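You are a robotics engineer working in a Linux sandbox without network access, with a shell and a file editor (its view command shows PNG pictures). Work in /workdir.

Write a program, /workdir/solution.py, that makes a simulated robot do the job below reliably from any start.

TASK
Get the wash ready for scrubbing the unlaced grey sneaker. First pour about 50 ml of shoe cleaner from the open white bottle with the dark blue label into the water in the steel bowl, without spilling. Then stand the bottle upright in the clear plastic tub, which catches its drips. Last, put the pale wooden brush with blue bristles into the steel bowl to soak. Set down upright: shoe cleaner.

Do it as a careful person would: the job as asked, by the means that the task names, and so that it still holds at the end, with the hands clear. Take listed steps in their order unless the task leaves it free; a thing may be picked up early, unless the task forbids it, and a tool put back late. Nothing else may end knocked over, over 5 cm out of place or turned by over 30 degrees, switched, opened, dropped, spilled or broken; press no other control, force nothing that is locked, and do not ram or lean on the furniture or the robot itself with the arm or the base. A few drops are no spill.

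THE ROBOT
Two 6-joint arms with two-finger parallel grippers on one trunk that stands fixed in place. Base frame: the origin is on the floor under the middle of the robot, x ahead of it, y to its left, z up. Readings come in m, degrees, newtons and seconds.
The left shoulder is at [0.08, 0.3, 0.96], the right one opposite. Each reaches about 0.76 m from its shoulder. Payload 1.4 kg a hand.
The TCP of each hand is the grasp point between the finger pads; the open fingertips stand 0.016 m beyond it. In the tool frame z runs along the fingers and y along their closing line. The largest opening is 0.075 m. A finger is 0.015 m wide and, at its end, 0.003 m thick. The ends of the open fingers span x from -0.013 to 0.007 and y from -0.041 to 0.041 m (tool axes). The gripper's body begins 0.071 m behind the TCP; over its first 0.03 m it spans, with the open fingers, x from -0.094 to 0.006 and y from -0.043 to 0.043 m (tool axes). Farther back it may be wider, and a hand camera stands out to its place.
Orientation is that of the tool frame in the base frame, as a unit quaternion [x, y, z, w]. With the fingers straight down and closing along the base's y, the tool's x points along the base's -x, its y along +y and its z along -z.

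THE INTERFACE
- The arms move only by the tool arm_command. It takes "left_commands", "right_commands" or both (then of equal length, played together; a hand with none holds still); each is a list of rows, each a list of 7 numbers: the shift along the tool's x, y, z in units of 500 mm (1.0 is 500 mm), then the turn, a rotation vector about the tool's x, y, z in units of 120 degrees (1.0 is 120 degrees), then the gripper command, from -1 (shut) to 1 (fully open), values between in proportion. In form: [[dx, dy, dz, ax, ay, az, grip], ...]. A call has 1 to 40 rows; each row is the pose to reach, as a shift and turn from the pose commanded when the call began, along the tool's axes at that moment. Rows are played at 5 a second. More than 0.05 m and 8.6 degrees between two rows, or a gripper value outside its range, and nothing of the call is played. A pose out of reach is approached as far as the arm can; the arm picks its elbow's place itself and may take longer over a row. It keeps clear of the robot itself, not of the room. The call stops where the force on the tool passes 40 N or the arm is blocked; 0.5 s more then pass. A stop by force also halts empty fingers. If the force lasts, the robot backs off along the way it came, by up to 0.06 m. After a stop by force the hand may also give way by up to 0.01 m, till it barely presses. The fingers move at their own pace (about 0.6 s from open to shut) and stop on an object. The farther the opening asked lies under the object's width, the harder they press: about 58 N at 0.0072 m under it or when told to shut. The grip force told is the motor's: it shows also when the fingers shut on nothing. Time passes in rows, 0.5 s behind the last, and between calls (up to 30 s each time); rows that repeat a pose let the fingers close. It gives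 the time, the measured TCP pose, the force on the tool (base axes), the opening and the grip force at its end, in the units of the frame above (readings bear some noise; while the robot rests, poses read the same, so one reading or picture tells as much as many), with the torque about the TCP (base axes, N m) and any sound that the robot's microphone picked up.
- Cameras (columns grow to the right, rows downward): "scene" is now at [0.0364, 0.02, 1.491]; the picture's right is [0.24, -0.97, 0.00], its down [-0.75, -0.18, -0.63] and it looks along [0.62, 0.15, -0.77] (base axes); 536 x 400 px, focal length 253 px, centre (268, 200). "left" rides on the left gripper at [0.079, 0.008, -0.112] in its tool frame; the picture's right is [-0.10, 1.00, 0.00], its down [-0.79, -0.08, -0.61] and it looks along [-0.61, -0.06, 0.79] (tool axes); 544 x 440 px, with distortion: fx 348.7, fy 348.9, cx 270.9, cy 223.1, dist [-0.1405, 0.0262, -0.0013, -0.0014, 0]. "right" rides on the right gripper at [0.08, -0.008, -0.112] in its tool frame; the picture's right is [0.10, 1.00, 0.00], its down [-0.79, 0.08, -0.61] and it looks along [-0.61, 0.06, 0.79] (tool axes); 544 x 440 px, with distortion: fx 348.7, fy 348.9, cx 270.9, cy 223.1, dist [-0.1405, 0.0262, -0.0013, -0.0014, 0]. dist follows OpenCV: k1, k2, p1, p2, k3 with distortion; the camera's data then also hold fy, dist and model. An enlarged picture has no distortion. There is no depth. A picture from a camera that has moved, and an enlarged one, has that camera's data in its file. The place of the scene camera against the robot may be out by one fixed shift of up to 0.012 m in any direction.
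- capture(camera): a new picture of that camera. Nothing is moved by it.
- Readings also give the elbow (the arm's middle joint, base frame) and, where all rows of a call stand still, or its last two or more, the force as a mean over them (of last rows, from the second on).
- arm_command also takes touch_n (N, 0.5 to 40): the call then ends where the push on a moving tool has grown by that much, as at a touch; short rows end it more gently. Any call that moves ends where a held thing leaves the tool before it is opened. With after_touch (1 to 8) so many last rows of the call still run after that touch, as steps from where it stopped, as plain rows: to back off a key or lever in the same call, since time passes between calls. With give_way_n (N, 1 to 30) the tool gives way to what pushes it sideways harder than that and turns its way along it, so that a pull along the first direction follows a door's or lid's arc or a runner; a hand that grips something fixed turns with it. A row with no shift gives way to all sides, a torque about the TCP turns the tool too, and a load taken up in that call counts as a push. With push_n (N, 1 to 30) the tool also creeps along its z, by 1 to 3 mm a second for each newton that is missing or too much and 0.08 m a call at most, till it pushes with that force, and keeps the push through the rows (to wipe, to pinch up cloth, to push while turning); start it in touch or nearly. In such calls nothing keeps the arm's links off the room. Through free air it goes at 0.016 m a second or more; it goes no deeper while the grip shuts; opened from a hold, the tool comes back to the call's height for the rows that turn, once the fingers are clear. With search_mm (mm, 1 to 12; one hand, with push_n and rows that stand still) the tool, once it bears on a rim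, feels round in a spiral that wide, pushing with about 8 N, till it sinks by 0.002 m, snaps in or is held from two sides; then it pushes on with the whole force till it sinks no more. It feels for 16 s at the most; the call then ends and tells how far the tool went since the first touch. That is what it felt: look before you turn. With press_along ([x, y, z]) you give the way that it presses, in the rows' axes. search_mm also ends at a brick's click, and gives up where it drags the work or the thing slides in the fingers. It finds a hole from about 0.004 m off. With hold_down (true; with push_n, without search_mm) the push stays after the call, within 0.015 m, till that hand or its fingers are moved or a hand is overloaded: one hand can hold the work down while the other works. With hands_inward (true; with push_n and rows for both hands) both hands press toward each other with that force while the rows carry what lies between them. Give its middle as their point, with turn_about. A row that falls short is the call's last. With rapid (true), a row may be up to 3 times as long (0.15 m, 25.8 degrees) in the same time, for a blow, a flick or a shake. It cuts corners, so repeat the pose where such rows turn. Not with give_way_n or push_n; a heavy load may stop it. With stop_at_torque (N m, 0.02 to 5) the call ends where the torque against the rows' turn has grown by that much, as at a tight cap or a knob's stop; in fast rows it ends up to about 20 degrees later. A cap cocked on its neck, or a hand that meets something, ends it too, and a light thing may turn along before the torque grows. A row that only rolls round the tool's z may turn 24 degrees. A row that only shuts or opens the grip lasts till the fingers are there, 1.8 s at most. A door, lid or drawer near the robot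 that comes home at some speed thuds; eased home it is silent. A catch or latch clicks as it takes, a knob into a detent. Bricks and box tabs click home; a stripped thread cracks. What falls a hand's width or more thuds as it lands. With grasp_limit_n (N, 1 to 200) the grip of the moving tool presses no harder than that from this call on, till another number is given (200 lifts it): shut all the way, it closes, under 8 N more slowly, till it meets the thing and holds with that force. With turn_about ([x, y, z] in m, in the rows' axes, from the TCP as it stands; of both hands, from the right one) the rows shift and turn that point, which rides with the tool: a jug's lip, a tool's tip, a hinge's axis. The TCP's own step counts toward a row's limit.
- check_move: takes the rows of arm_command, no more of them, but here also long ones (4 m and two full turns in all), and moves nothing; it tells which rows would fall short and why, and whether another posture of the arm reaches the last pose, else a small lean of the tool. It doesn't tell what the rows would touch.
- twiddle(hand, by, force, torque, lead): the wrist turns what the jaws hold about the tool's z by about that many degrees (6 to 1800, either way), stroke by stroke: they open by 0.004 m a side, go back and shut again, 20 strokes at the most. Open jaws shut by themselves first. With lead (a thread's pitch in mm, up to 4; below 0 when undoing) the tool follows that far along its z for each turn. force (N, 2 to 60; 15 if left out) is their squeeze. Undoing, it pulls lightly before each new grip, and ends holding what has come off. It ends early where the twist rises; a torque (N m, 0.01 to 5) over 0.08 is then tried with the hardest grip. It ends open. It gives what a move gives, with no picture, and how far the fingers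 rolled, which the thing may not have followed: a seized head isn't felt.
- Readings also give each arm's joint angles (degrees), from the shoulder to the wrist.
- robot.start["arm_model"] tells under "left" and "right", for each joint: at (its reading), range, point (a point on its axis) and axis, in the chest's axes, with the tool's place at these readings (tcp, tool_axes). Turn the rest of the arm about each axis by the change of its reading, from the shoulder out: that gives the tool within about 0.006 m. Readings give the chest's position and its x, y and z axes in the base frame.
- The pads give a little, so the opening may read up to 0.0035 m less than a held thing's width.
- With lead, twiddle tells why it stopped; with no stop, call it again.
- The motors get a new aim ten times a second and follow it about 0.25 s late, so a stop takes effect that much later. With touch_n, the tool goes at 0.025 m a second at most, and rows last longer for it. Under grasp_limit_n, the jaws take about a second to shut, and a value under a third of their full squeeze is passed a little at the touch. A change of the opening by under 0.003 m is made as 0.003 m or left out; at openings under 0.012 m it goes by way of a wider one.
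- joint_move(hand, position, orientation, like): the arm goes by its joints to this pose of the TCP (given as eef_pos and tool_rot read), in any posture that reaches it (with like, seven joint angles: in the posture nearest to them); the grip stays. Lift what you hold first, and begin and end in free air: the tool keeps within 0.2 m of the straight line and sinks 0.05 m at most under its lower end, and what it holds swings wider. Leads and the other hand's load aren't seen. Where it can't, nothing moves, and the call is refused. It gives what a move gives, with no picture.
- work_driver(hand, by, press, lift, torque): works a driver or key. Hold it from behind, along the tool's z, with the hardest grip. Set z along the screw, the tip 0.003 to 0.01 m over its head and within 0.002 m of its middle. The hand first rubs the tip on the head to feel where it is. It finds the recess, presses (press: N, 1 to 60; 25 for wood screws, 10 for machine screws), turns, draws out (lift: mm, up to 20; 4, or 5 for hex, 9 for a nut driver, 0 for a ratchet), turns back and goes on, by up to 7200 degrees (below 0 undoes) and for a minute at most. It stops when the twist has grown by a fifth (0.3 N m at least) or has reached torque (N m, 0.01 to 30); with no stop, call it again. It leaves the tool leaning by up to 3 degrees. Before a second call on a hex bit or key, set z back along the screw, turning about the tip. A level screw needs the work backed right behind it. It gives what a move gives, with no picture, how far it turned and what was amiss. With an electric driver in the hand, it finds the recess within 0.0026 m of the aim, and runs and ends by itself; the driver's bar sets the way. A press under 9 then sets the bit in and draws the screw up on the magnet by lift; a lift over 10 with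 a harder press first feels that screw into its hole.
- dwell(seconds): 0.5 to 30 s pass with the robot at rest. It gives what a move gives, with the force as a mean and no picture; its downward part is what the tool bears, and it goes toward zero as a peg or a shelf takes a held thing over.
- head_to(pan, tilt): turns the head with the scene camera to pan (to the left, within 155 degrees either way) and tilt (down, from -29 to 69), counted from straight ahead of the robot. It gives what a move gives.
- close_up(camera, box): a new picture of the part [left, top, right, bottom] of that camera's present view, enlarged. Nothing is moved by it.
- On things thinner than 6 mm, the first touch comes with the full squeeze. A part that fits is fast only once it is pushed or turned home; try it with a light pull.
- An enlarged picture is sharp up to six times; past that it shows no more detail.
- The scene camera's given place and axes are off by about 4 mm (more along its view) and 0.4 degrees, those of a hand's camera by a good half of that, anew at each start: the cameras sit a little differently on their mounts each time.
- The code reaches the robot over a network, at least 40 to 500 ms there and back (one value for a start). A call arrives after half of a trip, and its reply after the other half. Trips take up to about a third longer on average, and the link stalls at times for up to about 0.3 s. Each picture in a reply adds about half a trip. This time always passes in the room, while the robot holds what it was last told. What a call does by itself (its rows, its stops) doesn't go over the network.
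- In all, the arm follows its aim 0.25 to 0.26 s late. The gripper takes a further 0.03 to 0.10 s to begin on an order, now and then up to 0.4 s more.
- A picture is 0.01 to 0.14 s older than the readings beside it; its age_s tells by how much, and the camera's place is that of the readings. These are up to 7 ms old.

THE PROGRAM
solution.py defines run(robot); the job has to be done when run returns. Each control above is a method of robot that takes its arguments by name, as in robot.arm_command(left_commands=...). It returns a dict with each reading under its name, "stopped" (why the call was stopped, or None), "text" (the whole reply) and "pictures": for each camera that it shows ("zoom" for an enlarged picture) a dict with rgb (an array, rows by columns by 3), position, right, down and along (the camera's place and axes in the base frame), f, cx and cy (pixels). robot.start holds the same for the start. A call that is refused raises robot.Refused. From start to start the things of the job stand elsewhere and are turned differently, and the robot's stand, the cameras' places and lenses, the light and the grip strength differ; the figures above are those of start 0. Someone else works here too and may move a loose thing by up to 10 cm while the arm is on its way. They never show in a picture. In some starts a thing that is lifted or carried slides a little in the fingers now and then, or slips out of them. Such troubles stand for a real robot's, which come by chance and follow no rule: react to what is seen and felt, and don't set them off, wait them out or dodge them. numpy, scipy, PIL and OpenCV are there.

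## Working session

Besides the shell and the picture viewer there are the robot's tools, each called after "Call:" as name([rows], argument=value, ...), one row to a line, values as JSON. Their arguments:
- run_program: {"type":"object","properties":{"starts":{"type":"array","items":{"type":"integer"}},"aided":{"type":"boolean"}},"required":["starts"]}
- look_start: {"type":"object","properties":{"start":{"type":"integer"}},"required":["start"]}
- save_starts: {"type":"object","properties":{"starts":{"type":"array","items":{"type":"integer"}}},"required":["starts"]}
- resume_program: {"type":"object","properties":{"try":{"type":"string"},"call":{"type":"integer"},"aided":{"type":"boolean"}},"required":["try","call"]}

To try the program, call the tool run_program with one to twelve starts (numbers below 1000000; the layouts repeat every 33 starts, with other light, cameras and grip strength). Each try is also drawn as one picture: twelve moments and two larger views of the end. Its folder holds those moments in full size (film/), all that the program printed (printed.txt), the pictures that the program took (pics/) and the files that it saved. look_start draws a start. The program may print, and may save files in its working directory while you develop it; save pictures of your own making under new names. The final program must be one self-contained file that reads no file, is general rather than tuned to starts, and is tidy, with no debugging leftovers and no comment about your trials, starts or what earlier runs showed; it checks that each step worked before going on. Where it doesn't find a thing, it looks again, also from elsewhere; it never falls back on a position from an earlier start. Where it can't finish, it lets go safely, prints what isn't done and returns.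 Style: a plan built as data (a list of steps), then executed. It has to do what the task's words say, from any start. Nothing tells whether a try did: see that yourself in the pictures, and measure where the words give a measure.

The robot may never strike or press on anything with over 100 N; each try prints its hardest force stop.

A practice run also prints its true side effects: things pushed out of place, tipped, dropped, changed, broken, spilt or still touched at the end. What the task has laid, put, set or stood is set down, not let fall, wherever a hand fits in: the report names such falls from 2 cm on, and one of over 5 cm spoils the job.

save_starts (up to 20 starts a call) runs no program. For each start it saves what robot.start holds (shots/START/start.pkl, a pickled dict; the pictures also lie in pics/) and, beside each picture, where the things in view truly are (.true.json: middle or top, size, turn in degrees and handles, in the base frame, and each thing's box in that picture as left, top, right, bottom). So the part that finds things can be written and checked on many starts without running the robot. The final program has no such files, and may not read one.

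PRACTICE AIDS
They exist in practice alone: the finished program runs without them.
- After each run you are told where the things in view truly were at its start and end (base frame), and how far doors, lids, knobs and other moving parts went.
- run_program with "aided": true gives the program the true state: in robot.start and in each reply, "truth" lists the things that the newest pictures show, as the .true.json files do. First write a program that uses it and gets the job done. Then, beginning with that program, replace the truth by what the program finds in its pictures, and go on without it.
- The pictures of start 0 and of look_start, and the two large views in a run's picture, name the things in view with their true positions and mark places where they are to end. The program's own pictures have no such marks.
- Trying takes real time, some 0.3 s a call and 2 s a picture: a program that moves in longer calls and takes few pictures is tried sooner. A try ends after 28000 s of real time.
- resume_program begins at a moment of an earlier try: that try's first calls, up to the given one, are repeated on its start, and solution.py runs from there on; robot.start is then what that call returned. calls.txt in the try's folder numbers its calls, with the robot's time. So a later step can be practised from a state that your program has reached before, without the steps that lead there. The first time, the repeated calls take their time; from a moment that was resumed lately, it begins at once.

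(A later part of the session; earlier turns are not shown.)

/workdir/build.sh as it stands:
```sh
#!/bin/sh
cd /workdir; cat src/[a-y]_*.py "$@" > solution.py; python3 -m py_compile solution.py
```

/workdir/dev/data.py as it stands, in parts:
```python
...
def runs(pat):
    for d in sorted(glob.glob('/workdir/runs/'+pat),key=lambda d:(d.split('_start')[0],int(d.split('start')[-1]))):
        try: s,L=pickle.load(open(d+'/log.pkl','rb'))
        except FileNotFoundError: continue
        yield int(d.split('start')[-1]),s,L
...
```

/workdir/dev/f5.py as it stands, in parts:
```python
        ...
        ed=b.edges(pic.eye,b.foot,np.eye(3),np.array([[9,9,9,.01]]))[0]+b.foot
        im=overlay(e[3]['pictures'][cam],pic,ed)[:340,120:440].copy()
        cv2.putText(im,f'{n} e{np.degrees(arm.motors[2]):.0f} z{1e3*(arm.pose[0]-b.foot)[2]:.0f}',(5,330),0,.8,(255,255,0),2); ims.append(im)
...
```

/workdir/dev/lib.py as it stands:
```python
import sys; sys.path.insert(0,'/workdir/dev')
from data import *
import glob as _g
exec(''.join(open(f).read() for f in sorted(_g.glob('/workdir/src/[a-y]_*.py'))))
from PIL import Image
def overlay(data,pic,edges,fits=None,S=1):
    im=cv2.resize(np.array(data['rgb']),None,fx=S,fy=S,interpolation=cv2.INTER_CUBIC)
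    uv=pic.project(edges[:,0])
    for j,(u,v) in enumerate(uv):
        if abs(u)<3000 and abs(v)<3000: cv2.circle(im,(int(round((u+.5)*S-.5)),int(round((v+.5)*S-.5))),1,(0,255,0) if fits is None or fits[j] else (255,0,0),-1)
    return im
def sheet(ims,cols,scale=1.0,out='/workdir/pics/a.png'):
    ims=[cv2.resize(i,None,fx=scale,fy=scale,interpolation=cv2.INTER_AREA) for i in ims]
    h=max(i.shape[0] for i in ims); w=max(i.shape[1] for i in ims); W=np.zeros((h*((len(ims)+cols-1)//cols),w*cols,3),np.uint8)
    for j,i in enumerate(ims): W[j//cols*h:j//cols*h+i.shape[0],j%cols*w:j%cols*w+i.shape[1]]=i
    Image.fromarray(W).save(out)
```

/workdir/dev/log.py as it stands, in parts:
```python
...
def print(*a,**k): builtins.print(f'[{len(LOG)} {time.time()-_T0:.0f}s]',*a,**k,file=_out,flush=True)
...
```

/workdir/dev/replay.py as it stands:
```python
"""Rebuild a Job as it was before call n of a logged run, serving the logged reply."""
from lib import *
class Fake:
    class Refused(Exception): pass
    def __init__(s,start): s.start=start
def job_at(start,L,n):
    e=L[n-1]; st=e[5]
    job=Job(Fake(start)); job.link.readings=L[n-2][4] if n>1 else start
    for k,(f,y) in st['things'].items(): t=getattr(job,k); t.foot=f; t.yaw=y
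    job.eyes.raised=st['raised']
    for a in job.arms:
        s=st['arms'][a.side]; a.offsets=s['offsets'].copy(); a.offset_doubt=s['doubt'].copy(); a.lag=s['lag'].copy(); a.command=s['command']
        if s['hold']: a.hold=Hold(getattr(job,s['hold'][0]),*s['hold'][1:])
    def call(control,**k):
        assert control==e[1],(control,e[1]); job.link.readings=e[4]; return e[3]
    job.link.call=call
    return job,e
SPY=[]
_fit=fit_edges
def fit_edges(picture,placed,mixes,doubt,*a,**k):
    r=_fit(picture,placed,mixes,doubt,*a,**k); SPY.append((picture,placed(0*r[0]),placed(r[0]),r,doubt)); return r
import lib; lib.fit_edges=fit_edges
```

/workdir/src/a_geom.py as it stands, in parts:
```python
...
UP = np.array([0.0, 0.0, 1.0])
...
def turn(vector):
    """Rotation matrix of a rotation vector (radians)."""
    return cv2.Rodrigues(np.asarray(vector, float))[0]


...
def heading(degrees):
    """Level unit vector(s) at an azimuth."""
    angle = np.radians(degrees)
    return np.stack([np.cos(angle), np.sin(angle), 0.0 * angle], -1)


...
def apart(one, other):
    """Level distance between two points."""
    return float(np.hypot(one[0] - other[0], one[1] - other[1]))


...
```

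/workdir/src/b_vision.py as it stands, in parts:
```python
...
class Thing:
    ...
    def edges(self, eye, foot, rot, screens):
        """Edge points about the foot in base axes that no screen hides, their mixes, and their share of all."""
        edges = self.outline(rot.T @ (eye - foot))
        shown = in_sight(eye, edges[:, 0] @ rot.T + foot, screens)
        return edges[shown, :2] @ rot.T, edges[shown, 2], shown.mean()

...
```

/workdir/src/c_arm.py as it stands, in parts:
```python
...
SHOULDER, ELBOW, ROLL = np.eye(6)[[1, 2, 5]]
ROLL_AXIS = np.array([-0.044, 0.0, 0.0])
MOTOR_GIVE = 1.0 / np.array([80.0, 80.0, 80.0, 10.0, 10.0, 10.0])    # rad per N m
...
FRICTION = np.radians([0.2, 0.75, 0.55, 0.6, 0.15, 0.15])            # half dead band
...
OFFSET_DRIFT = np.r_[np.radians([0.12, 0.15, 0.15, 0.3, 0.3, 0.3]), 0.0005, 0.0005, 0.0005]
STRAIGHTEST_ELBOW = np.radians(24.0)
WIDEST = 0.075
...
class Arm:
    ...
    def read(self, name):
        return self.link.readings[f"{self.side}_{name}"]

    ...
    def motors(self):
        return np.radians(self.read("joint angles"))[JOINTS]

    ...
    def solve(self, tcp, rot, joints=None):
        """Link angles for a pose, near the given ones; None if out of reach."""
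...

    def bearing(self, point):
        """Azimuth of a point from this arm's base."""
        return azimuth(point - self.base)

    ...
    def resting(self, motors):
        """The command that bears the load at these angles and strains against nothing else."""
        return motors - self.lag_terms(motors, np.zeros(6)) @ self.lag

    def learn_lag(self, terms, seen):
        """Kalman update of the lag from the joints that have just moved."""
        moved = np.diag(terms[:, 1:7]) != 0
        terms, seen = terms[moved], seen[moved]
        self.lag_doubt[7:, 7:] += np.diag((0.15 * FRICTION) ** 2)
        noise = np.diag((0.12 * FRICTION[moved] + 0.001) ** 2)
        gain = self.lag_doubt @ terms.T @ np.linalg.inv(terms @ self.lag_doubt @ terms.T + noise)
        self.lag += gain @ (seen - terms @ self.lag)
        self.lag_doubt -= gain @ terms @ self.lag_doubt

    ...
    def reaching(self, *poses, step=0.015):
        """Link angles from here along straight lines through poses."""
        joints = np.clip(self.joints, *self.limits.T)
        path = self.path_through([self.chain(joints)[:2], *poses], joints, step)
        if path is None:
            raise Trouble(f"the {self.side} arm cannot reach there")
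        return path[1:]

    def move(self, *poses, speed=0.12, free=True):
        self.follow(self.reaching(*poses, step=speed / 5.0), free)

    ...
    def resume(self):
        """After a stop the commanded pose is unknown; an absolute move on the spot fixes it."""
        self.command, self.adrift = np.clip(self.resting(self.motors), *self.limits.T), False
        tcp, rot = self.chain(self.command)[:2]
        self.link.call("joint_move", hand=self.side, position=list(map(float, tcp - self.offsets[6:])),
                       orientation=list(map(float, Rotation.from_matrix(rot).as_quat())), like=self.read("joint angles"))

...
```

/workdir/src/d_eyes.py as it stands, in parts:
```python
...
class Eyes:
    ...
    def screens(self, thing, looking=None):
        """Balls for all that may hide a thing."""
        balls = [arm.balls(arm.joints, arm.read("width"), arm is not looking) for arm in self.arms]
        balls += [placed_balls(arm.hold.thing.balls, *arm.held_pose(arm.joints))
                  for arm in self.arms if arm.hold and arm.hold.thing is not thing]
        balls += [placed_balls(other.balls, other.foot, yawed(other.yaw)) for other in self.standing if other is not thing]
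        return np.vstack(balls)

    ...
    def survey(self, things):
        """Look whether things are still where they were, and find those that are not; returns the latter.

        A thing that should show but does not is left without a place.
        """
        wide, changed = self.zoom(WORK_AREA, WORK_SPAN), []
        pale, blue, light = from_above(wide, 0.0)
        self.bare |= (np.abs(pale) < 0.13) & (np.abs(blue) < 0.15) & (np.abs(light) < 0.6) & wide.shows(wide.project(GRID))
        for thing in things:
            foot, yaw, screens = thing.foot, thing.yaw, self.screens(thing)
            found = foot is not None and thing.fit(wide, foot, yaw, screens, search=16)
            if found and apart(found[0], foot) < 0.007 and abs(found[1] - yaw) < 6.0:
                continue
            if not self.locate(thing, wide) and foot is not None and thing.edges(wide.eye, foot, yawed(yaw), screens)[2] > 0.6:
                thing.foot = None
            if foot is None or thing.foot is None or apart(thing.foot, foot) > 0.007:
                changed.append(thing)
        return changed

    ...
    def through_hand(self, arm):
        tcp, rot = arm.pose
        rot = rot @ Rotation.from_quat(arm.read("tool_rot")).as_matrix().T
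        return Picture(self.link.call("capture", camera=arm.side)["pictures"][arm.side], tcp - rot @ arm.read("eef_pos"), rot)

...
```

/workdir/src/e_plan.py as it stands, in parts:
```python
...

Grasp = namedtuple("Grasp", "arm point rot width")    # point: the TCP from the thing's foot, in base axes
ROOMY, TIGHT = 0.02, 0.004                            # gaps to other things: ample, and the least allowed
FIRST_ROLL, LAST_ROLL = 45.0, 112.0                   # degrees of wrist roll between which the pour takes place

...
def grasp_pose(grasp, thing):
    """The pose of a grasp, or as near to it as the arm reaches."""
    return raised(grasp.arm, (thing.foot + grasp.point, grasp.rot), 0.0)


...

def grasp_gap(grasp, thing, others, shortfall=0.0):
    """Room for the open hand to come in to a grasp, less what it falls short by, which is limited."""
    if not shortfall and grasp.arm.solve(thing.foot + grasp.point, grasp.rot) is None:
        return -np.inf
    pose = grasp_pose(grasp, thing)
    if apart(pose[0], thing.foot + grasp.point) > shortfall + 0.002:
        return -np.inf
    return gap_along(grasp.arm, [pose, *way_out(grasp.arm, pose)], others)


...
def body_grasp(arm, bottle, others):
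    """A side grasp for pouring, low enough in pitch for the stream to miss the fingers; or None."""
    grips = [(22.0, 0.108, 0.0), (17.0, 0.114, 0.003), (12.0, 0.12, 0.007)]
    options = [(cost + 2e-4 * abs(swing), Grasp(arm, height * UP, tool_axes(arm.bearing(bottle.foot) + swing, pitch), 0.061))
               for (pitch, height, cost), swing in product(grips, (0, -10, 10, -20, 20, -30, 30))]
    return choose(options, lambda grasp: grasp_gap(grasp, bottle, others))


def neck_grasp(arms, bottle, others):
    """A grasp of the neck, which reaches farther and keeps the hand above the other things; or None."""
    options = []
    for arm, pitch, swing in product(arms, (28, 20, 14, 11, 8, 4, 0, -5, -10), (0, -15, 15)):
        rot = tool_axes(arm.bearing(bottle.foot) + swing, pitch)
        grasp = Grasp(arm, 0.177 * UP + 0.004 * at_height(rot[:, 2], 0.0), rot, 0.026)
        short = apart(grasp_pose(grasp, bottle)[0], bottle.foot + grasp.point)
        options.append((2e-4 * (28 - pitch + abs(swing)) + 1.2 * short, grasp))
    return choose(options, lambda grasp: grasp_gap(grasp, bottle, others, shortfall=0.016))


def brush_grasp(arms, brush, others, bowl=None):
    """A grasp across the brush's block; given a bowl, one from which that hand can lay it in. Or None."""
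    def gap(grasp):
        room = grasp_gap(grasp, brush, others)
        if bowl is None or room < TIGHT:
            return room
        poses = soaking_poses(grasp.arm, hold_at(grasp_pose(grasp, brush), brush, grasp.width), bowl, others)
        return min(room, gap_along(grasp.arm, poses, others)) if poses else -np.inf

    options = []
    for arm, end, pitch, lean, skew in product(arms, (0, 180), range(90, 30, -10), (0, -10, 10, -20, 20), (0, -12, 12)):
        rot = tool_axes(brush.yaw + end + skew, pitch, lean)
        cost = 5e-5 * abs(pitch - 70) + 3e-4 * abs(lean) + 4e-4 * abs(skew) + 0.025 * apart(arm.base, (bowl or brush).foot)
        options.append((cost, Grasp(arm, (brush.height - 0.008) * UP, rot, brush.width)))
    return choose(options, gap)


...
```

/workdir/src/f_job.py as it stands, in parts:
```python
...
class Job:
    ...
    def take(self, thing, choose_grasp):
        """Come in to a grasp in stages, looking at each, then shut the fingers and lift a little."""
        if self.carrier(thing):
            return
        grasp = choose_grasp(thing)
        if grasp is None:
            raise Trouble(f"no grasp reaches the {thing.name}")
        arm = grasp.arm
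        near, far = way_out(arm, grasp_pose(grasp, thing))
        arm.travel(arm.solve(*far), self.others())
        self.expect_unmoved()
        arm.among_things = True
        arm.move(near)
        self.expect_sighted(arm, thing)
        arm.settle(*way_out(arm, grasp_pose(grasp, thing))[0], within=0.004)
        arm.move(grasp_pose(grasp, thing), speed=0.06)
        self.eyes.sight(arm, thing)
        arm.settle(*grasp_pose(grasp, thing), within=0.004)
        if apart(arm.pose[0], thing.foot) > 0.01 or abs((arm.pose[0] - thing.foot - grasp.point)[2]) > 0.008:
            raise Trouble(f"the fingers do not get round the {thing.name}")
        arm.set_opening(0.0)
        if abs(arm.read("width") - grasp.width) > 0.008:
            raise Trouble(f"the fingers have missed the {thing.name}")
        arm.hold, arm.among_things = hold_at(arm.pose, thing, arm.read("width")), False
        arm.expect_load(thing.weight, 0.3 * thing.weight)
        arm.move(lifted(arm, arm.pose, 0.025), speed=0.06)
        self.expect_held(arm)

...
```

```bash
cd /workdir/dev && cat > f6.py <<'E'
from replay import *
import sys
ims=[]
for st,s,L in runs(sys.argv[1]):
  for side in('left','right'):
    caps=[e[0] for e in L if e[1]=='capture' and e[2]['camera']==side and L[e[0]-2][1]=='dwell']
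    x0=np.zeros(6); row=[]
    for n in caps:
        job,e=job_at(s,L,n); arm=getattr(job,side); pic=job.eyes.through_hand(arm); b=job.bottle; tcp,rot=arm.pose
        bear=arm.bearing(b.foot); F=np.c_[heading(bear),heading(bear+90),UP]
        ed,mix,_=b.edges(pic.eye,b.foot,np.eye(3),job.eyes.screens(b,arm)); ed=ed+b.foot
        # true hand = believed hand shifted by x[:3] and turned by x[3:] about the tcp
        placed=lambda x:(ed-tcp-F@(x0+x)[:3])@turn(F@(x0+x)[3:])+tcp
        fit=fit_edges(pic,placed,mix,np.diag([.008,.003,.012,.005,.03,.005])**2,80,(16,12,8,5,3,3),restarts=7)
        x=x0+fit.x
        print(st,side,'elbow cmd %.1f read %.1f'%(np.degrees(arm.command[2]),np.degrees(arm.motors[2])),'true-believed radial,side,z',(x[:3]*1e3).round(0),'pitch %.1f'%np.degrees(x[4]),'fits',fit.fits.sum(),fit.seen.sum(),'read z %.0f'%(1e3*(tcp[2]-.945)))
        row.append(overlay(e[3]['pictures'][side],pic,ed)[:340,120:440]); x0=x
    ims+=row[1::2]+row[-1:] if side=='left' else []
sheet(ims,5,0.7)
E
python3 f6.py '018*'
```

```text
1 left elbow cmd 71.2 read 71.4 true-believed radial,side,z [ 1.  1. -1.] pitch -0.1 fits 32 44 read z 0
1 left elbow cmd 59.2 read 59.1 true-believed radial,side,z [-0.  0.  1.] pitch -0.3 fits 25 35 read z 2
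1 left elbow cmd 49.4 read 49.0 true-believed radial,side,z [-2.  1.  1.] pitch -0.3 fits 30 34 read z 1
1 left elbow cmd 44.5 read 44.0 true-believed radial,side,z [-3.  1.  0.] pitch -0.4 fits 28 34 read z 1
1 left elbow cmd 39.7 read 39.7 true-believed radial,side,z [-4.  1.  1.] pitch -0.5 fits 29 35 read z -3
1 left elbow cmd 35.8 read 35.7 true-believed radial,side,z [-5.  1.  1.] pitch -0.5 fits 26 34 read z -1
1 left elbow cmd 32.6 read 31.4 true-believed radial,side,z [-7.  1.  2.] pitch -0.6 fits 24 29 read z 9
1 left elbow cmd 30.1 read 29.4 true-believed radial,side,z [-9.  1.  1.] pitch -0.6 fits 29 35 read z -3
1 left elbow cmd 27.2 read 26.1 true-believed radial,side,z [-13.   1.  -0.] pitch -0.3 fits 57 61 read z -11
1 right elbow cmd 72.0 read 72.3 true-believed radial,side,z [-6. -2.  2.] pitch -0.1 fits 42 64 read z -1
1 right elbow cmd 59.9 read 60.4 true-believed radial,side,z [-10.  -1.  -0.] pitch -0.2 fits 42 62 read z 1
1 right elbow cmd 49.8 read 50.4 true-believed radial,side,z [-10.  -4.  -0.] pitch -0.4 fits 40 62 read z -1
1 right elbow cmd 44.7 read 44.8 true-believed radial,side,z [-11.  -3.  -2.] pitch -0.5 fits 44 62 read z 1
1 right elbow cmd 39.9 read 40.6 true-believed radial,side,z [-11.  -3.  -3.] pitch -0.4 fits 44 62 read z 1
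1 right elbow cmd 35.6 read 36.6 true-believed radial,side,z [-12.  -3.  -2.] pitch -0.8 fits 45 62 read z -1
1 right elbow cmd 32.5 read 32.5 true-believed radial,side,z [-12.  -4.  -3.] pitch -0.7 fits 42 61 read z 2
1 right elbow cmd 29.8 read 29.7 true-believed radial,side,z [-13.  -4.  -2.] pitch -0.7 fits 43 62 read z -1
1 right elbow cmd 27.0 read 26.3 true-believed radial,side,z [-13.  -4.  -3.] pitch -0.8 fits 45 65 read z -5
4 left elbow cmd 72.0 read 72.1 true-believed radial,side,z [-2.  1. -0.] pitch -0.3 fits 39 45 read z 0
4 left elbow cmd 59.9 read 60.1 true-believed radial,side,z [-3.  1. -2.] pitch -0.5 fits 25 38 read z 2
4 left elbow cmd 49.8 read 49.9 true-believed radial,side,z [-3.  1. -2.] pitch -0.8 fits 26 38 read z 0
4 left elbow cmd 44.9 read 45.4 true-believed radial,side,z [-4.  1. -2.] pitch -0.9 fits 27 41 read z -2
4 left elbow cmd 39.7 read 40.6 true-believed radial,side,z [-4.  0. -1.] pitch -0.9 fits 24 35 read z -0
4 left elbow cmd 35.4 read 34.8 true-believed radial,side,z [-6.  0. -2.] pitch -0.9 fits 28 35 read z 1
4 left elbow cmd 33.1 read 33.0 true-believed radial,side,z [-6.  0. -2.] pitch -1.0 fits 25 35 read z 2
4 left elbow cmd 30.1 read 29.3 true-believed radial,side,z [-8.  0. -3.] pitch -1.0 fits 34 42 read z -3
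4 left elbow cmd 27.4 read 28.1 true-believed radial,side,z [-10.   0.  -2.] pitch -0.7 fits 51 62 read z -10
4 right elbow cmd 71.4 read 71.4 true-believed radial,side,z [ 0. -0.  0.] pitch 0.0 fits 34 47 read z 0
4 right elbow cmd 59.4 read 59.5 true-believed radial,side,z [-0. -1.  2.] pitch 0.0 fits 24 35 read z 2
4 right elbow cmd 49.3 read 49.4 true-believed radial,side,z [-1. -1.  0.] pitch 0.0 fits 24 35 read z 1
4 right elbow cmd 44.4 read 44.4 true-believed radial,side,z [-2.  0.  0.] pitch -0.1 fits 24 35 read z 2
4 right elbow cmd 39.5 read 39.5 true-believed radial,side,z [-2.  0.  1.] pitch -0.0 fits 24 35 read z -0
4 right elbow cmd 35.5 read 34.9 true-believed radial,side,z [-3. -1.  1.] pitch -0.0 fits 22 33 read z 4
4 right elbow cmd 32.7 read 32.6 true-believed radial,side,z [-4. -1.  0.] pitch -0.2 fits 26 37 read z -2
4 right elbow cmd 29.7 read 29.4 true-believed radial,side,z [-5. -0.  0.] pitch -0.3 fits 28 40 read z -3
4 right elbow cmd 26.8 read 26.5 true-believed radial,side,z [-7. -1.  1.] pitch -0.1 fits 25 35 read z 0
31 left elbow cmd 72.0 read 72.1 true-believed radial,side,z [ 0.  1. -0.] pitch -0.3 fits 50 61 read z -1
31 left elbow cmd 60.0 read 60.2 true-believed radial,side,z [-2.  1.  0.] pitch -0.4 fits 29 38 read z 1
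31 left elbow cmd 49.9 read 49.7 true-believed radial,side,z [-1.  1. -1.] pitch -0.4 fits 29 40 read z 0
31 left elbow cmd 45.0 read 44.8 true-believed radial,side,z [-2.  2. -2.] pitch -0.5 fits 28 38 read z 0
31 left elbow cmd 40.3 read 40.0 true-believed radial,side,z [-2.  2. -2.] pitch -0.5 fits 22 35 read z 3
31 left elbow cmd 36.2 read 36.4 true-believed radial,side,z [-2.  2. -1.] pitch -0.4 fits 32 44 read z -4
31 left elbow cmd 33.1 read 33.4 true-believed radial,side,z [-2.  2. -2.] pitch -0.5 fits 23 37 read z -1
31 left elbow cmd 30.1 read 30.3 true-believed radial,side,z [-2.  2. -1.] pitch -0.5 fits 24 35 read z 1
31 left elbow cmd 26.9 read 26.4 true-believed radial,side,z [-3.  2. -2.] pitch -0.4 fits 45 61 read z -8
31 right elbow cmd 71.9 read 72.2 true-believed radial,side,z [-2.  0.  0.] pitch 0.1 fits 34 62 read z -3
31 right elbow cmd 59.8 read 60.1 true-believed radial,side,z [-3.  1. -0.] pitch 0.2 fits 20 43 read z 2
31 right elbow cmd 49.8 read 50.7 true-believed radial,side,z [-6. -1. -1.] pitch 0.0 fits 24 42 read z 1
31 right elbow cmd 44.6 read 44.7 true-believed radial,side,z [-6. -1. -0.] pitch -0.1 fits 16 35 read z 3
31 right elbow cmd 39.8 read 40.3 true-believed radial,side,z [-6.  0. -1.] pitch -0.3 fits 21 38 read z 0
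31 right elbow cmd 35.8 read 37.6 true-believed radial,side,z [-6.  0. -0.] pitch -0.4 fits 22 38 read z -0
31 right elbow cmd 32.0 read 32.5 true-believed radial,side,z [-6.  0. -2.] pitch -0.4 fits 25 38 read z 1
31 right elbow cmd 29.4 read 30.5 true-believed radial,side,z [-6.  0. -1.] pitch -0.5 fits 26 40 read z -1
31 right elbow cmd 26.3 read 26.3 true-believed radial,side,z [-6. -0. -0.] pitch -0.5 fits 27 41 read z -2
```

View /workdir/pics/a.png

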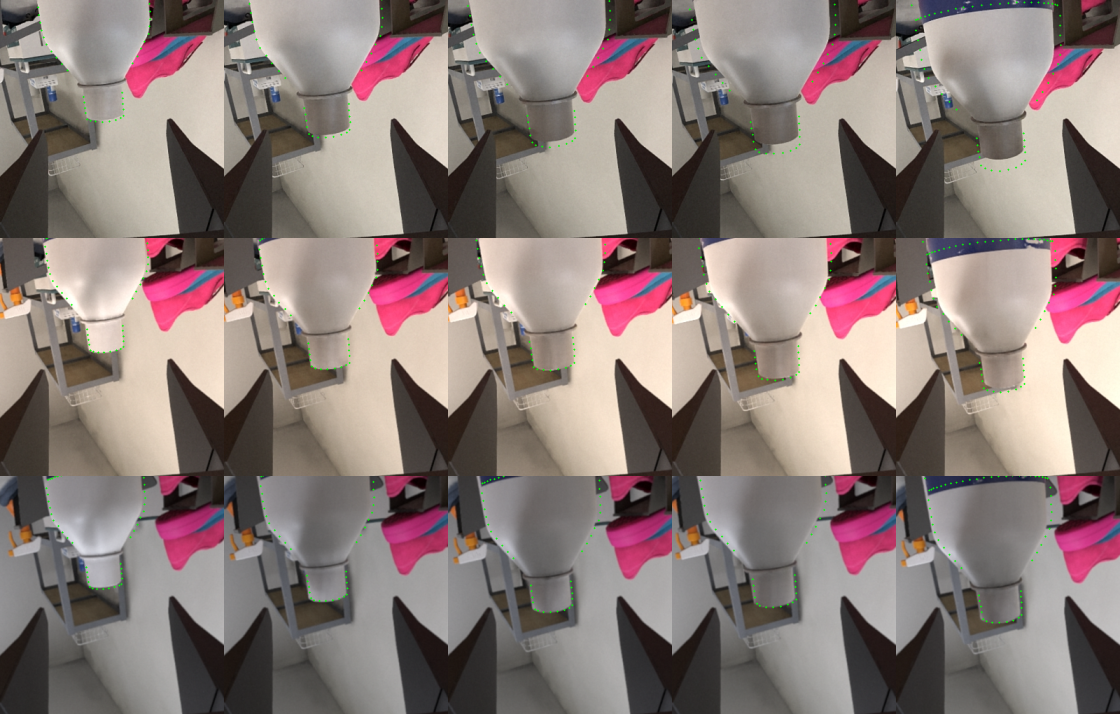

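```bash
cd /workdir && python3 - <<'E'
def sub(f,pairs):
    s=open(f).read()
    for a,b in pairs:
        assert s.count(a)==1,(a,s.count(a)); s=s.replace(a,b)
    open(f,'w').write(s)
sub('src/c_arm.py',[
("STRAIGHTEST_ELBOW = np.radians(24.0)","STRAIGHTEST_ELBOW = np.radians(33.0)                                 # any straighter, and the hand strays from its readings"),
("ROLL_AXIS =","BEND = np.array([0.0, -0.5, 1.0, -0.5, 0.0, 0.0])                    # draws the hand in, keeping its height and pitch\nROLL_AXIS ="),
("    def bearing(self, point):","""    def allowed(self, joints):
        \"\"\"The nearest angles within the limits.\"\"\"
        return np.clip(joints + BEND * max(0.0, STRAIGHTEST_ELBOW - joints @ ELBOW), *self.limits.T)

    def bearing(self, point):"""),
("        joints = np.clip(self.joints, *self.limits.T)\n","        joints = self.allowed(self.joints)\n"),
("np.clip(self.resting(self.motors), *self.limits.T), False","self.allowed(self.resting(self.motors)), False"),
("        noise = np.diag((0.12 * FRICTION[moved] + 0.001) ** 2)\n",
 "        loose = 0.005 * BEND[moved] / np.sin(max(0.1, self.motors @ ELBOW - 0.24))    # a pose fixes a straight arm's bend poorly\n"
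 "        noise = np.diag((0.12 * FRICTION[moved] + 0.001) ** 2) + np.outer(loose, loose)\n"),
])
sub('src/e_plan.py',[
('Grasp = namedtuple("Grasp", "arm point rot width")    # point: the TCP from the thing\'s foot, in base axes\n',
 '# point: the TCP from the thing\'s foot, in base axes; short: how far the TCP may end from the thing\'s middle\nGrasp = namedtuple("Grasp", "arm point rot width short")\n'),
("ROOMY, TIGHT = 0.02, 0.004                            #","ROOMY, TIGHT = 0.02, 0.004             #"),
("FIRST_ROLL, LAST_ROLL = 45.0, 112.0                   #","FIRST_ROLL, LAST_ROLL = 45.0, 112.0    #"),
('''def grasp_gap(grasp, thing, others, shortfall=0.0):
    """Room for the open hand to come in to a grasp, less what it falls short by, which is limited."""
    if not shortfall and grasp.arm.solve(thing.foot + grasp.point, grasp.rot) is None:
        return -np.inf
    pose = grasp_pose(grasp, thing)
    if apart(pose[0], thing.foot + grasp.point) > shortfall + 0.002:
        return -np.inf
''','''def grasp_gap(grasp, thing, others, fully=True):
    """Room for the open hand to come in to a grasp; unless it is to be reached fully, it may fall short."""
    if fully and grasp.arm.solve(thing.foot + grasp.point, grasp.rot) is None:
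        return -np.inf
    pose = grasp_pose(grasp, thing)
    if apart(pose[0], thing.foot) > grasp.short:
        return -np.inf
'''),
("pitch), 0.061))","pitch), 0.061, 0.01))"),
("rot, 0.026)","rot, 0.025, 0.022)"),
("others, shortfall=0.016))","others, fully=False))"),
("rot, brush.width)))","rot, brush.width, 0.015)))"),
])
sub('src/f_job.py',[
("        arm.move(grasp_pose(grasp, thing), speed=0.06)\n","        arm.move(grasp_pose(grasp, thing), speed=0.04)\n"),
("apart(arm.pose[0], thing.foot) > 0.01 or","apart(arm.pose[0], thing.foot) > grasp.short or"),
])
sub('src/d_eyes.py',[("apart(thing.foot, foot) > 0.007:","apart(thing.foot, foot) > 0.012:")])
E
cat dev/p1.py; cd dev; time python3 p1.py
```

```text
from lib import *
import time; sys.path.insert(0,'/workdir'); import kin
class FR: Refused=Exception
def world(i):
    r=FR(); r.start=kin.start(i); l=Link(r); T=kin.layout(i); th={}
    for k,C in dict(bottle=Bottle,bowl=Bowl,tub=Tub,brush=Brush).items():
        t=C(); t.foot=at_height(T[k]['centre'],TABLE); t.yaw=T[k]['yaw']; th[k]=t
    return Arm(l,'left'),Arm(l,'right'),th
def desc(g):
    if g is None: return '-'
    return f'{g.arm.side[0]} p{np.degrees(np.arcsin(-g.rot[2,2])):.0f} l{np.degrees(np.arcsin(g.rot[2,1])):.0f}'
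if __name__=='__main__':
  for i in range(33):
    t0=time.time(); L,R,th=world(i); B,W,T,C=[th[k] for k in('bottle','bowl','tub','brush')]
    g=body_grasp(R,B,[W,T,C]); s=f'{i:2d} R{apart(B.foot,R.base):.3f} body {desc(g)}'
    if g: s+=f' gap {grasp_gap(g,B,[W,T,C])*1e3:.0f}'
    else:
        n=neck_grasp([L,R],B,[W,T,C]); s+=f' neck {desc(n)}'+(f' gap {grasp_gap(n,B,[W,T,C],0.016)*1e3:.0f} short {(grasp_pose(n,B)[0]-B.foot)@unit(at_height(n.rot[:,2],0))*-1e3:.0f}' if n else '')
        g=Grasp(R,0.108*UP,tool_axes(0,22),0.061); B.foot=np.array([0.65,-0.3,TABLE])
    h=hold_at(grasp_pose(g,B),B,0.061); pp=pouring_poses(R,h,W,[W,T,C]); sd=set_down_poses(R,h,T.foot,[W,C],0.06)
    s+=' | pour '+('-' if pp is None else f'sw{azimuth(pp[2][1][:,2])-R.bearing(W.foot):.0f} z{rolled(pp[2],45)[0][2]:.3f} gap {gap_along(R,pp+[rolled(pp[2],32),rolled(pp[2],64)],[W,T,C],h)*1e3:.0f}')+f' tub {sd is not None}'
    B.foot=T.foot.copy()
    b=brush_grasp([L,R],C,[W,T,B],W); s+=f' | brush {desc(b)}'
    if b: sps=soaking_poses(b.arm,hold_at(grasp_pose(b,C),C,0.041),W,[W,T,B]); sp=sps[1]; s+=f' gap {grasp_gap(b,C,[W,T,B])*1e3:.0f} soak p{np.degrees(np.arcsin(-sp[1][2,2])):.0f} z{sp[0][2]:.3f} gap {gap_along(b.arm,sps,[W,T,B])*1e3:.0f}'
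    print(s,f'{time.time()-t0:.1f}s')Traceback (most recent call last):
  File "/workdir/dev/p1.py", line 19, in <module>
    g=Grasp(R,0.108*UP,tool_axes(0,22),0.061); B.foot=np.array([0.65,-0.3,TABLE])
TypeError: Grasp.__new__() missing 1 required positional argument: 'short'

real	0m1.264s
user	0m1.368s
sys	0m0.076s
```

```bash
cd /workdir/dev; sed -i 's/tool_axes(0,22),0.061)/tool_axes(0,22),0.061,0.01)/; s/\[W,T,C\],0.016)/[W,T,C],False)/' p1.py; time python3 p1.py
```

```text
 0 R0.748 body - neck l p20 l0 gap 33 short -4 | pour sw-0 z0.935 gap 13 tub True | brush l p60 l0 gap 20 soak p60 z0.812 gap 27 1.2s
 1 R0.842 body - neck l p14 l0 gap 14 short 13 | pour sw0 z0.935 gap 13 tub True | brush l p76 l10 gap 12 soak p76 z0.812 gap 23 5.1s
 2 R0.715 body r p22 l0 gap 29 | pour sw-0 z0.935 gap 13 tub True | brush l p80 l0 gap 19 soak p80 z0.812 gap 26 0.9s
 3 R0.698 body r p22 l0 gap 50 | pour sw0 z0.935 gap 13 tub True | brush l p60 l0 gap 20 soak p60 z0.812 gap 27 0.9s
 4 R0.786 body - neck l p14 l0 gap 16 short 2 | pour sw0 z0.935 gap 13 tub True | brush l p60 l0 gap 20 soak p60 z0.812 gap 27 1.9s
 5 R0.732 body r p22 l0 gap 47 | pour sw0 z0.935 gap 13 tub True | brush l p60 l0 gap 20 soak p60 z0.812 gap 27 0.9s
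 6 R0.749 body r p12 l0 gap 35 | pour sw0 z0.947 gap 11 tub True | brush l p49 l10 gap 14 soak p58 z0.812 gap 17 8.3s
 7 R0.756 body - neck r p4 l0 gap 35 short -4 | pour sw0 z0.935 gap 13 tub True | brush l p80 l0 gap 19 soak p70 z0.812 gap 27 1.9s
 8 R0.734 body r p17 l0 gap 28 | pour sw0 z0.947 gap 16 tub True | brush l p90 l0 gap 17 soak p90 z0.812 gap 25 1.7s
 9 R0.754 body - neck l p28 l0 gap 50 short -4 | pour sw0 z0.935 gap 13 tub True | brush l p60 l0 gap 20 soak p60 z0.812 gap 27 1.4s
10 R0.688 body r p22 l0 gap 24 | pour sw0 z0.935 gap 13 tub True | brush l p60 l0 gap 20 soak p60 z0.812 gap 27 1.1s
11 R0.707 body r p22 l0 gap 32 | pour sw0 z0.935 gap 13 tub True | brush l p70 l0 gap 19 soak p70 z0.812 gap 27 1.0s
12 R0.769 body - neck r p-0 l0 gap 29 short -0 | pour sw0 z0.935 gap 13 tub True | brush r p60 l0 gap 20 soak p50 z0.812 gap 21 2.1s
13 R0.828 body - neck l p28 l0 gap 51 short -4 | pour sw0 z0.935 gap 13 tub True | brush l p60 l0 gap 20 soak p60 z0.812 gap 27 1.5s
14 R0.811 body - neck l p20 l0 gap 27 short -4 | pour sw0 z0.935 gap 13 tub True | brush l p60 l0 gap 20 soak p60 z0.812 gap 27 1.8s
15 R0.772 body - neck l p28 l0 gap 56 short -4 | pour sw0 z0.935 gap 13 tub True | brush l p60 l0 gap 20 soak p60 z0.812 gap 27 1.6s
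16 R0.711 body r p22 l0 gap 27 | pour sw0 z0.935 gap 13 tub True | brush l p60 l0 gap 20 soak p60 z0.812 gap 27 0.8s
17 R0.748 body r p12 l0 gap 37 | pour sw0 z0.947 gap 11 tub True | brush l p60 l0 gap 20 soak p60 z0.812 gap 27 1.3s
18 R0.712 body r p22 l0 gap 18 | pour sw0 z0.935 gap 13 tub True | brush l p59 l10 gap 13 soak p59 z0.812 gap 18 2.6s
19 R0.702 body r p22 l0 gap 28 | pour sw0 z0.935 gap 13 tub True | brush l p60 l0 gap 20 soak p60 z0.812 gap 27 1.3s
20 R0.679 body r p22 l0 gap 18 | pour sw0 z0.935 gap 13 tub True | brush l p40 l0 gap 22 soak p50 z0.812 gap 23 1.3s
21 R0.688 body r p22 l0 gap 24 | pour sw0 z0.935 gap 13 tub True | brush l p60 l0 gap 20 soak p60 z0.812 gap 27 0.8s
22 R0.666 body r p22 l0 gap 26 | pour sw0 z0.935 gap 13 tub True | brush l p60 l0 gap 20 soak p60 z0.812 gap 27 0.8s
23 R0.709 body r p22 l0 gap 24 | pour sw0 z0.935 gap 13 tub True | brush l p60 l0 gap 20 soak p60 z0.812 gap 27 1.1s
24 R0.779 body - neck l p28 l0 gap 50 short -4 | pour sw0 z0.935 gap 13 tub True | brush l p60 l0 gap 20 soak p60 z0.812 gap 27 1.3s
25 R0.763 body - neck l p14 l0 gap 24 short -4 | pour sw0 z0.935 gap 13 tub True | brush l p80 l0 gap 19 soak p80 z0.812 gap 26 1.3s
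26 R0.770 body - neck l p14 l0 gap 25 short -4 | pour sw0 z0.935 gap 13 tub True | brush l p54 l-20 gap 7 soak p63 z0.812 gap 14 10.7s
27 R0.746 body r p12 l0 gap 11 | pour sw0 z0.947 gap 11 tub True | brush l p62 l20 gap 6 soak p62 z0.812 gap 13 6.0s
28 R0.777 body - neck l p20 l0 gap 31 short -4 | pour sw0 z0.935 gap 13 tub True | brush l p60 l0 gap 20 soak p60 z0.812 gap 27 1.4s
29 R0.763 body - neck l p28 l0 gap 61 short -4 | pour sw0 z0.935 gap 13 tub True | brush l p60 l0 gap 20 soak p60 z0.812 gap 27 1.3s
30 R0.749 body r p12 l0 gap 30 | pour sw0 z0.947 gap 11 tub True | brush r p60 l0 gap 20 soak p50 z0.812 gap 21 1.4s
31 R0.782 body - neck l p11 l0 gap 17 short 11 | pour sw-0 z0.935 gap 13 tub True | brush r p49 l-10 gap 14 soak p39 z0.812 gap 8 7.9s
32 R0.683 body r p22 l0 gap 41 | pour sw0 z0.935 gap 13 tub True | brush l p60 l0 gap 20 soak p60 z0.812 gap 27 0.8s
real	1m15.775s
user	1m15.715s
sys	0m0.152s
```

```bash
cd /workdir && python3 - <<'E'
def sub(f,pairs):
    s=open(f).read()
    for a,b in pairs:
        assert s.count(a)==1,(a,s.count(a)); s=s.replace(a,b)
    open(f,'w').write(s)
sub('src/e_plan.py',[
("(28, 20, 14, 11, 8, 4, 0, -5, -10)","(28, 20, 16, 13, 11, 9, 7, 4, 0, -5)"),
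("0.177 * UP + 0.004","0.18 * UP + 0.004"),
("+ 1.2 * short, grasp","+ 0.8 * short + 60.0 * short ** 2, grasp"),
])
E
cd dev; python3 p1.py | grep neck | cut -c1-60; cd ..; ./build.sh dev/log.py
```

```text
 0 R0.748 body - neck l p20 l0 gap 36 short -4 | pour sw-0 z
 1 R0.842 body - neck l p11 l0 gap 8 short 6 | pour sw0 z0.9
 4 R0.786 body - neck l p13 l0 gap 15 short 0 | pour sw0 z0.
 7 R0.756 body - neck r p7 l0 gap 45 short -4 | pour sw0 z0.
 9 R0.754 body - neck l p28 l0 gap 52 short -4 | pour sw0 z0
12 R0.769 body - neck r p-5 l0 gap 21 short -2 | pour sw0 z0
13 R0.828 body - neck l p28 l0 gap 54 short -4 | pour sw0 z0
14 R0.811 body - neck l p20 l0 gap 30 short -4 | pour sw0 z0
15 R0.772 body - neck l p28 l0 gap 59 short -4 | pour sw0 z0
24 R0.779 body - neck l p28 l0 gap 53 short -4 | pour sw0 z0
25 R0.763 body - neck l p13 l0 gap 24 short -4 | pour sw0 z0
26 R0.770 body - neck l p13 l0 gap 25 short -4 | pour sw0 z0
28 R0.777 body - neck l p20 l0 gap 33 short -4 | pour sw0 z0
29 R0.763 body - neck l p28 l0 gap 64 short -4 | pour sw0 z0
31 R0.782 body - neck l p9 l0 gap 11 short 7 | pour sw-0 z0.
```

Call:
run_program(starts=[1,4,31,26,6,9,27,12], aided=true)

```text
start 1: the program ran to its end; ended at 336 s after 167 calls; force stops 0; side effects: none; picture: runs/019_start1/film.png
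truly, at the start (base frame, m): shoe cleaner bottle middle [0.795, 0.111, 0.844], turned 151.0 degrees; steel bowl middle [0.574, 0.187, 0.793], turned -125.0 degrees; plastic tub middle [0.723, -0.182, 0.77], turned -118.0 degrees; wooden block brush middle [0.514, 0.037, 0.772], turned 138.0 degrees; shoelace middle [0.571, 0.479, 0.752]; unlaced sneaker middle [0.754, 0.35, 0.814], turned 157.0 degrees
truly, at the end (base frame, m): shoe cleaner bottle middle [0.731, -0.182, 0.848], turned 116.0 degrees; steel bowl middle [0.574, 0.187, 0.793], turned -125.0 degrees; plastic tub middle [0.724, -0.182, 0.77], turned -118.0 degrees; wooden block brush middle [0.575, 0.183, 0.801], turned 142.0 degrees; shoelace middle [0.571, 0.479, 0.752]

start 4: the program ran to its end; ended at 264 s after 134 calls; force stops 0; side effects: none; picture: runs/019_start4/film.png
truly, at the start (base frame, m): shoe cleaner bottle middle [0.765, 0.048, 0.844], turned -128.0 degrees; steel bowl middle [0.566, 0.136, 0.793], turned 132.0 degrees; plastic tub middle [0.688, -0.163, 0.77], turned 160.0 degrees; wooden block brush middle [0.443, -0.043, 0.772], turned 113.0 degrees; shoelace middle [0.536, 0.443, 0.752]; unlaced sneaker middle [0.719, 0.314, 0.814], turned 157.0 degrees
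truly, at the end (base frame, m): shoe cleaner bottle middle [0.69, -0.163, 0.848], turned -157.0 degrees; steel bowl middle [0.566, 0.136, 0.793], turned 132.0 degrees; plastic tub middle [0.688, -0.163, 0.77], turned 160.0 degrees; wooden block brush middle [0.569, 0.139, 0.801], turned 160.0 degrees; shoelace middle [0.536, 0.443, 0.752]

start 31: the program ran to its end; ended at 348 s after 157 calls; force stops 0; side effects: none; picture: runs/019_start31/film.png
truly, at the start (base frame, m): shoe cleaner bottle middle [0.772, 0.024, 0.844], turned 132.0 degrees; steel bowl middle [0.58, 0.113, 0.793], turned -45.0 degrees; plastic tub middle [0.746, -0.221, 0.77], turned 172.0 degrees; wooden block brush middle [0.587, -0.139, 0.772], turned 105.0 degrees; shoelace middle [0.536, 0.443, 0.752]; unlaced sneaker middle [0.719, 0.314, 0.814], turned 157.0 degrees
truly, at the end (base frame, m): shoe cleaner bottle middle [0.745, -0.22, 0.848], turned 113.0 degrees; steel bowl middle [0.561, 0.129, 0.793], turned -34.0 degrees; plastic tub middle [0.746, -0.221, 0.77], turned 173.0 degrees; wooden block brush middle [0.55, 0.117, 0.82], turned 92.0 degrees; shoelace middle [0.536, 0.443, 0.752]

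start 26: the program ran to its end; ended at 358 s after 165 calls; force stops 0; side effects: none; picture: runs/019_start26/film.png
truly, at the start (base frame, m): shoe cleaner bottle middle [0.752, 0.037, 0.844], turned -160.0 degrees; steel bowl middle [0.578, 0.21, 0.793], turned -48.0 degrees; plastic tub middle [0.767, -0.234, 0.77], turned 47.0 degrees; wooden block brush middle [0.577, -0.01, 0.772], turned 58.0 degrees; shoelace middle [0.571, 0.479, 0.752]; unlaced sneaker middle [0.754, 0.35, 0.814], turned 157.0 degrees
truly, at the end (base frame, m): shoe cleaner bottle middle [0.659, -0.174, 0.844], turned -178.0 degrees; steel bowl middle [0.578, 0.21, 0.793], turned -48.0 degrees; plastic tub middle [0.767, -0.234, 0.77], turned 47.0 degrees; wooden block brush middle [0.577, -0.01, 0.772], turned 58.0 degrees; shoelace middle [0.571, 0.479, 0.752]
truly, parts that move: small spray bottle trigger turns from 0 (shut) to 20 (open) degrees: -0 at the start, -0 to -0 on the way, -0 at the end

start 6: the program ran to its end; ended at 978 s after 544 calls; force stops 0; side effects: scrub brush was dropped, not set down; wooden block brush was let fall 5 cm into its place; picture: runs/019_start6/film.png
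truly, at the start (base frame, m): shoe cleaner bottle middle [0.708, 0.076, 0.844], turned -142.0 degrees; steel bowl middle [0.54, 0.222, 0.793], turned -95.0 degrees; plastic tub middle [0.714, -0.201, 0.77], turned -117.0 degrees; wooden block brush middle [0.563, -0.086, 0.772], turned 87.0 degrees; shoelace middle [0.536, 0.514, 0.752]; unlaced sneaker middle [0.719, 0.385, 0.814], turned 157.0 degrees
truly, at the end (base frame, m): shoe cleaner bottle middle [0.719, -0.2, 0.848], turned -156.0 degrees; steel bowl middle [0.54, 0.222, 0.793], turned -95.0 degrees; plastic tub middle [0.714, -0.201, 0.77], turned -117.0 degrees; wooden block brush middle [0.558, -0.08, 0.77], turned 63.0 degrees; shoelace middle [0.536, 0.514, 0.752]; unlaced sneaker middle [0.719, 0.385, 0.814], turned 157.0 degrees

start 9: the program ran to its end; ended at 306 s after 139 calls; force stops 0; side effects: none; picture: runs/019_start9/film.png
truly, at the start (base frame, m): shoe cleaner bottle middle [0.677, 0.133, 0.844], turned -168.0 degrees; steel bowl middle [0.453, 0.244, 0.793], turned 48.0 degrees; plastic tub middle [0.643, -0.133, 0.77], turned 170.0 degrees; wooden block brush middle [0.533, 0.007, 0.772], turned -150.0 degrees; shoelace middle [0.465, 0.514, 0.752]; unlaced sneaker middle [0.648, 0.385, 0.814], turned 157.0 degrees; horsehair brush middle [0.826, 0.303, 0.771], turned 1.0 degrees
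truly, at the end (base frame, m): shoe cleaner bottle middle [0.645, -0.132, 0.848], turned 152.0 degrees; steel bowl middle [0.453, 0.244, 0.793], turned 48.0 degrees; plastic tub middle [0.643, -0.133, 0.77], turned 170.0 degrees; wooden block brush middle [0.454, 0.246, 0.801], turned 173.0 degrees; shoelace middle [0.465, 0.514, 0.752]; unlaced sneaker middle [0.648, 0.385, 0.814], turned 157.0 degrees

start 27: the program ran to its end; ended at 246 s after 123 calls; force stops 0; side effects: none; picture: runs/019_start27/film.png
truly, at the start (base frame, m): shoe cleaner bottle middle [0.755, -0.03, 0.844], turned -162.0 degrees; steel bowl middle [0.487, 0.227, 0.793], turned 46.0 degrees; plastic tub middle [0.629, -0.15, 0.77], turned -147.0 degrees; wooden block brush middle [0.576, 0.019, 0.772], turned 123.0 degrees; shoelace middle [0.501, 0.479, 0.752]; unlaced sneaker middle [0.684, 0.35, 0.814], turned 157.0 degrees
truly, at the end (base frame, m): shoe cleaner bottle middle [0.631, -0.149, 0.848], turned -159.0 degrees; steel bowl middle [0.487, 0.227, 0.793], turned 46.0 degrees; plastic tub middle [0.629, -0.15, 0.77], turned -147.0 degrees; wooden block brush middle [0.49, 0.225, 0.801], turned 170.0 degrees; shoelace middle [0.501, 0.479, 0.752]; unlaced sneaker middle [0.684, 0.35, 0.814], turned 157.0 degrees

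start 12: the program ran to its end; ended at 306 s after 137 calls; force stops 0; side effects: none; picture: runs/019_start12/film.png
truly, at the start (base frame, m): shoe cleaner bottle middle [0.805, -0.109, 0.844], turned 140.0 degrees; steel bowl middle [0.524, 0.115, 0.793], turned 62.0 degrees; plastic tub middle [0.73, -0.22, 0.77], turned -49.0 degrees; wooden block brush middle [0.471, -0.144, 0.772], turned 31.0 degrees; shoelace middle [0.501, 0.408, 0.752]; unlaced sneaker middle [0.684, 0.279, 0.814], turned 157.0 degrees
truly, at the end (base frame, m): shoe cleaner bottle middle [0.729, -0.218, 0.848], turned 133.0 degrees; steel bowl middle [0.524, 0.115, 0.793], turned 62.0 degrees; plastic tub middle [0.73, -0.22, 0.77], turned -49.0 degrees; wooden block brush middle [0.535, 0.118, 0.802], turned 43.0 degrees; shoelace middle [0.501, 0.408, 0.752]; unlaced sneaker middle [0.684, 0.279, 0.814], turned 157.0 degrees
```

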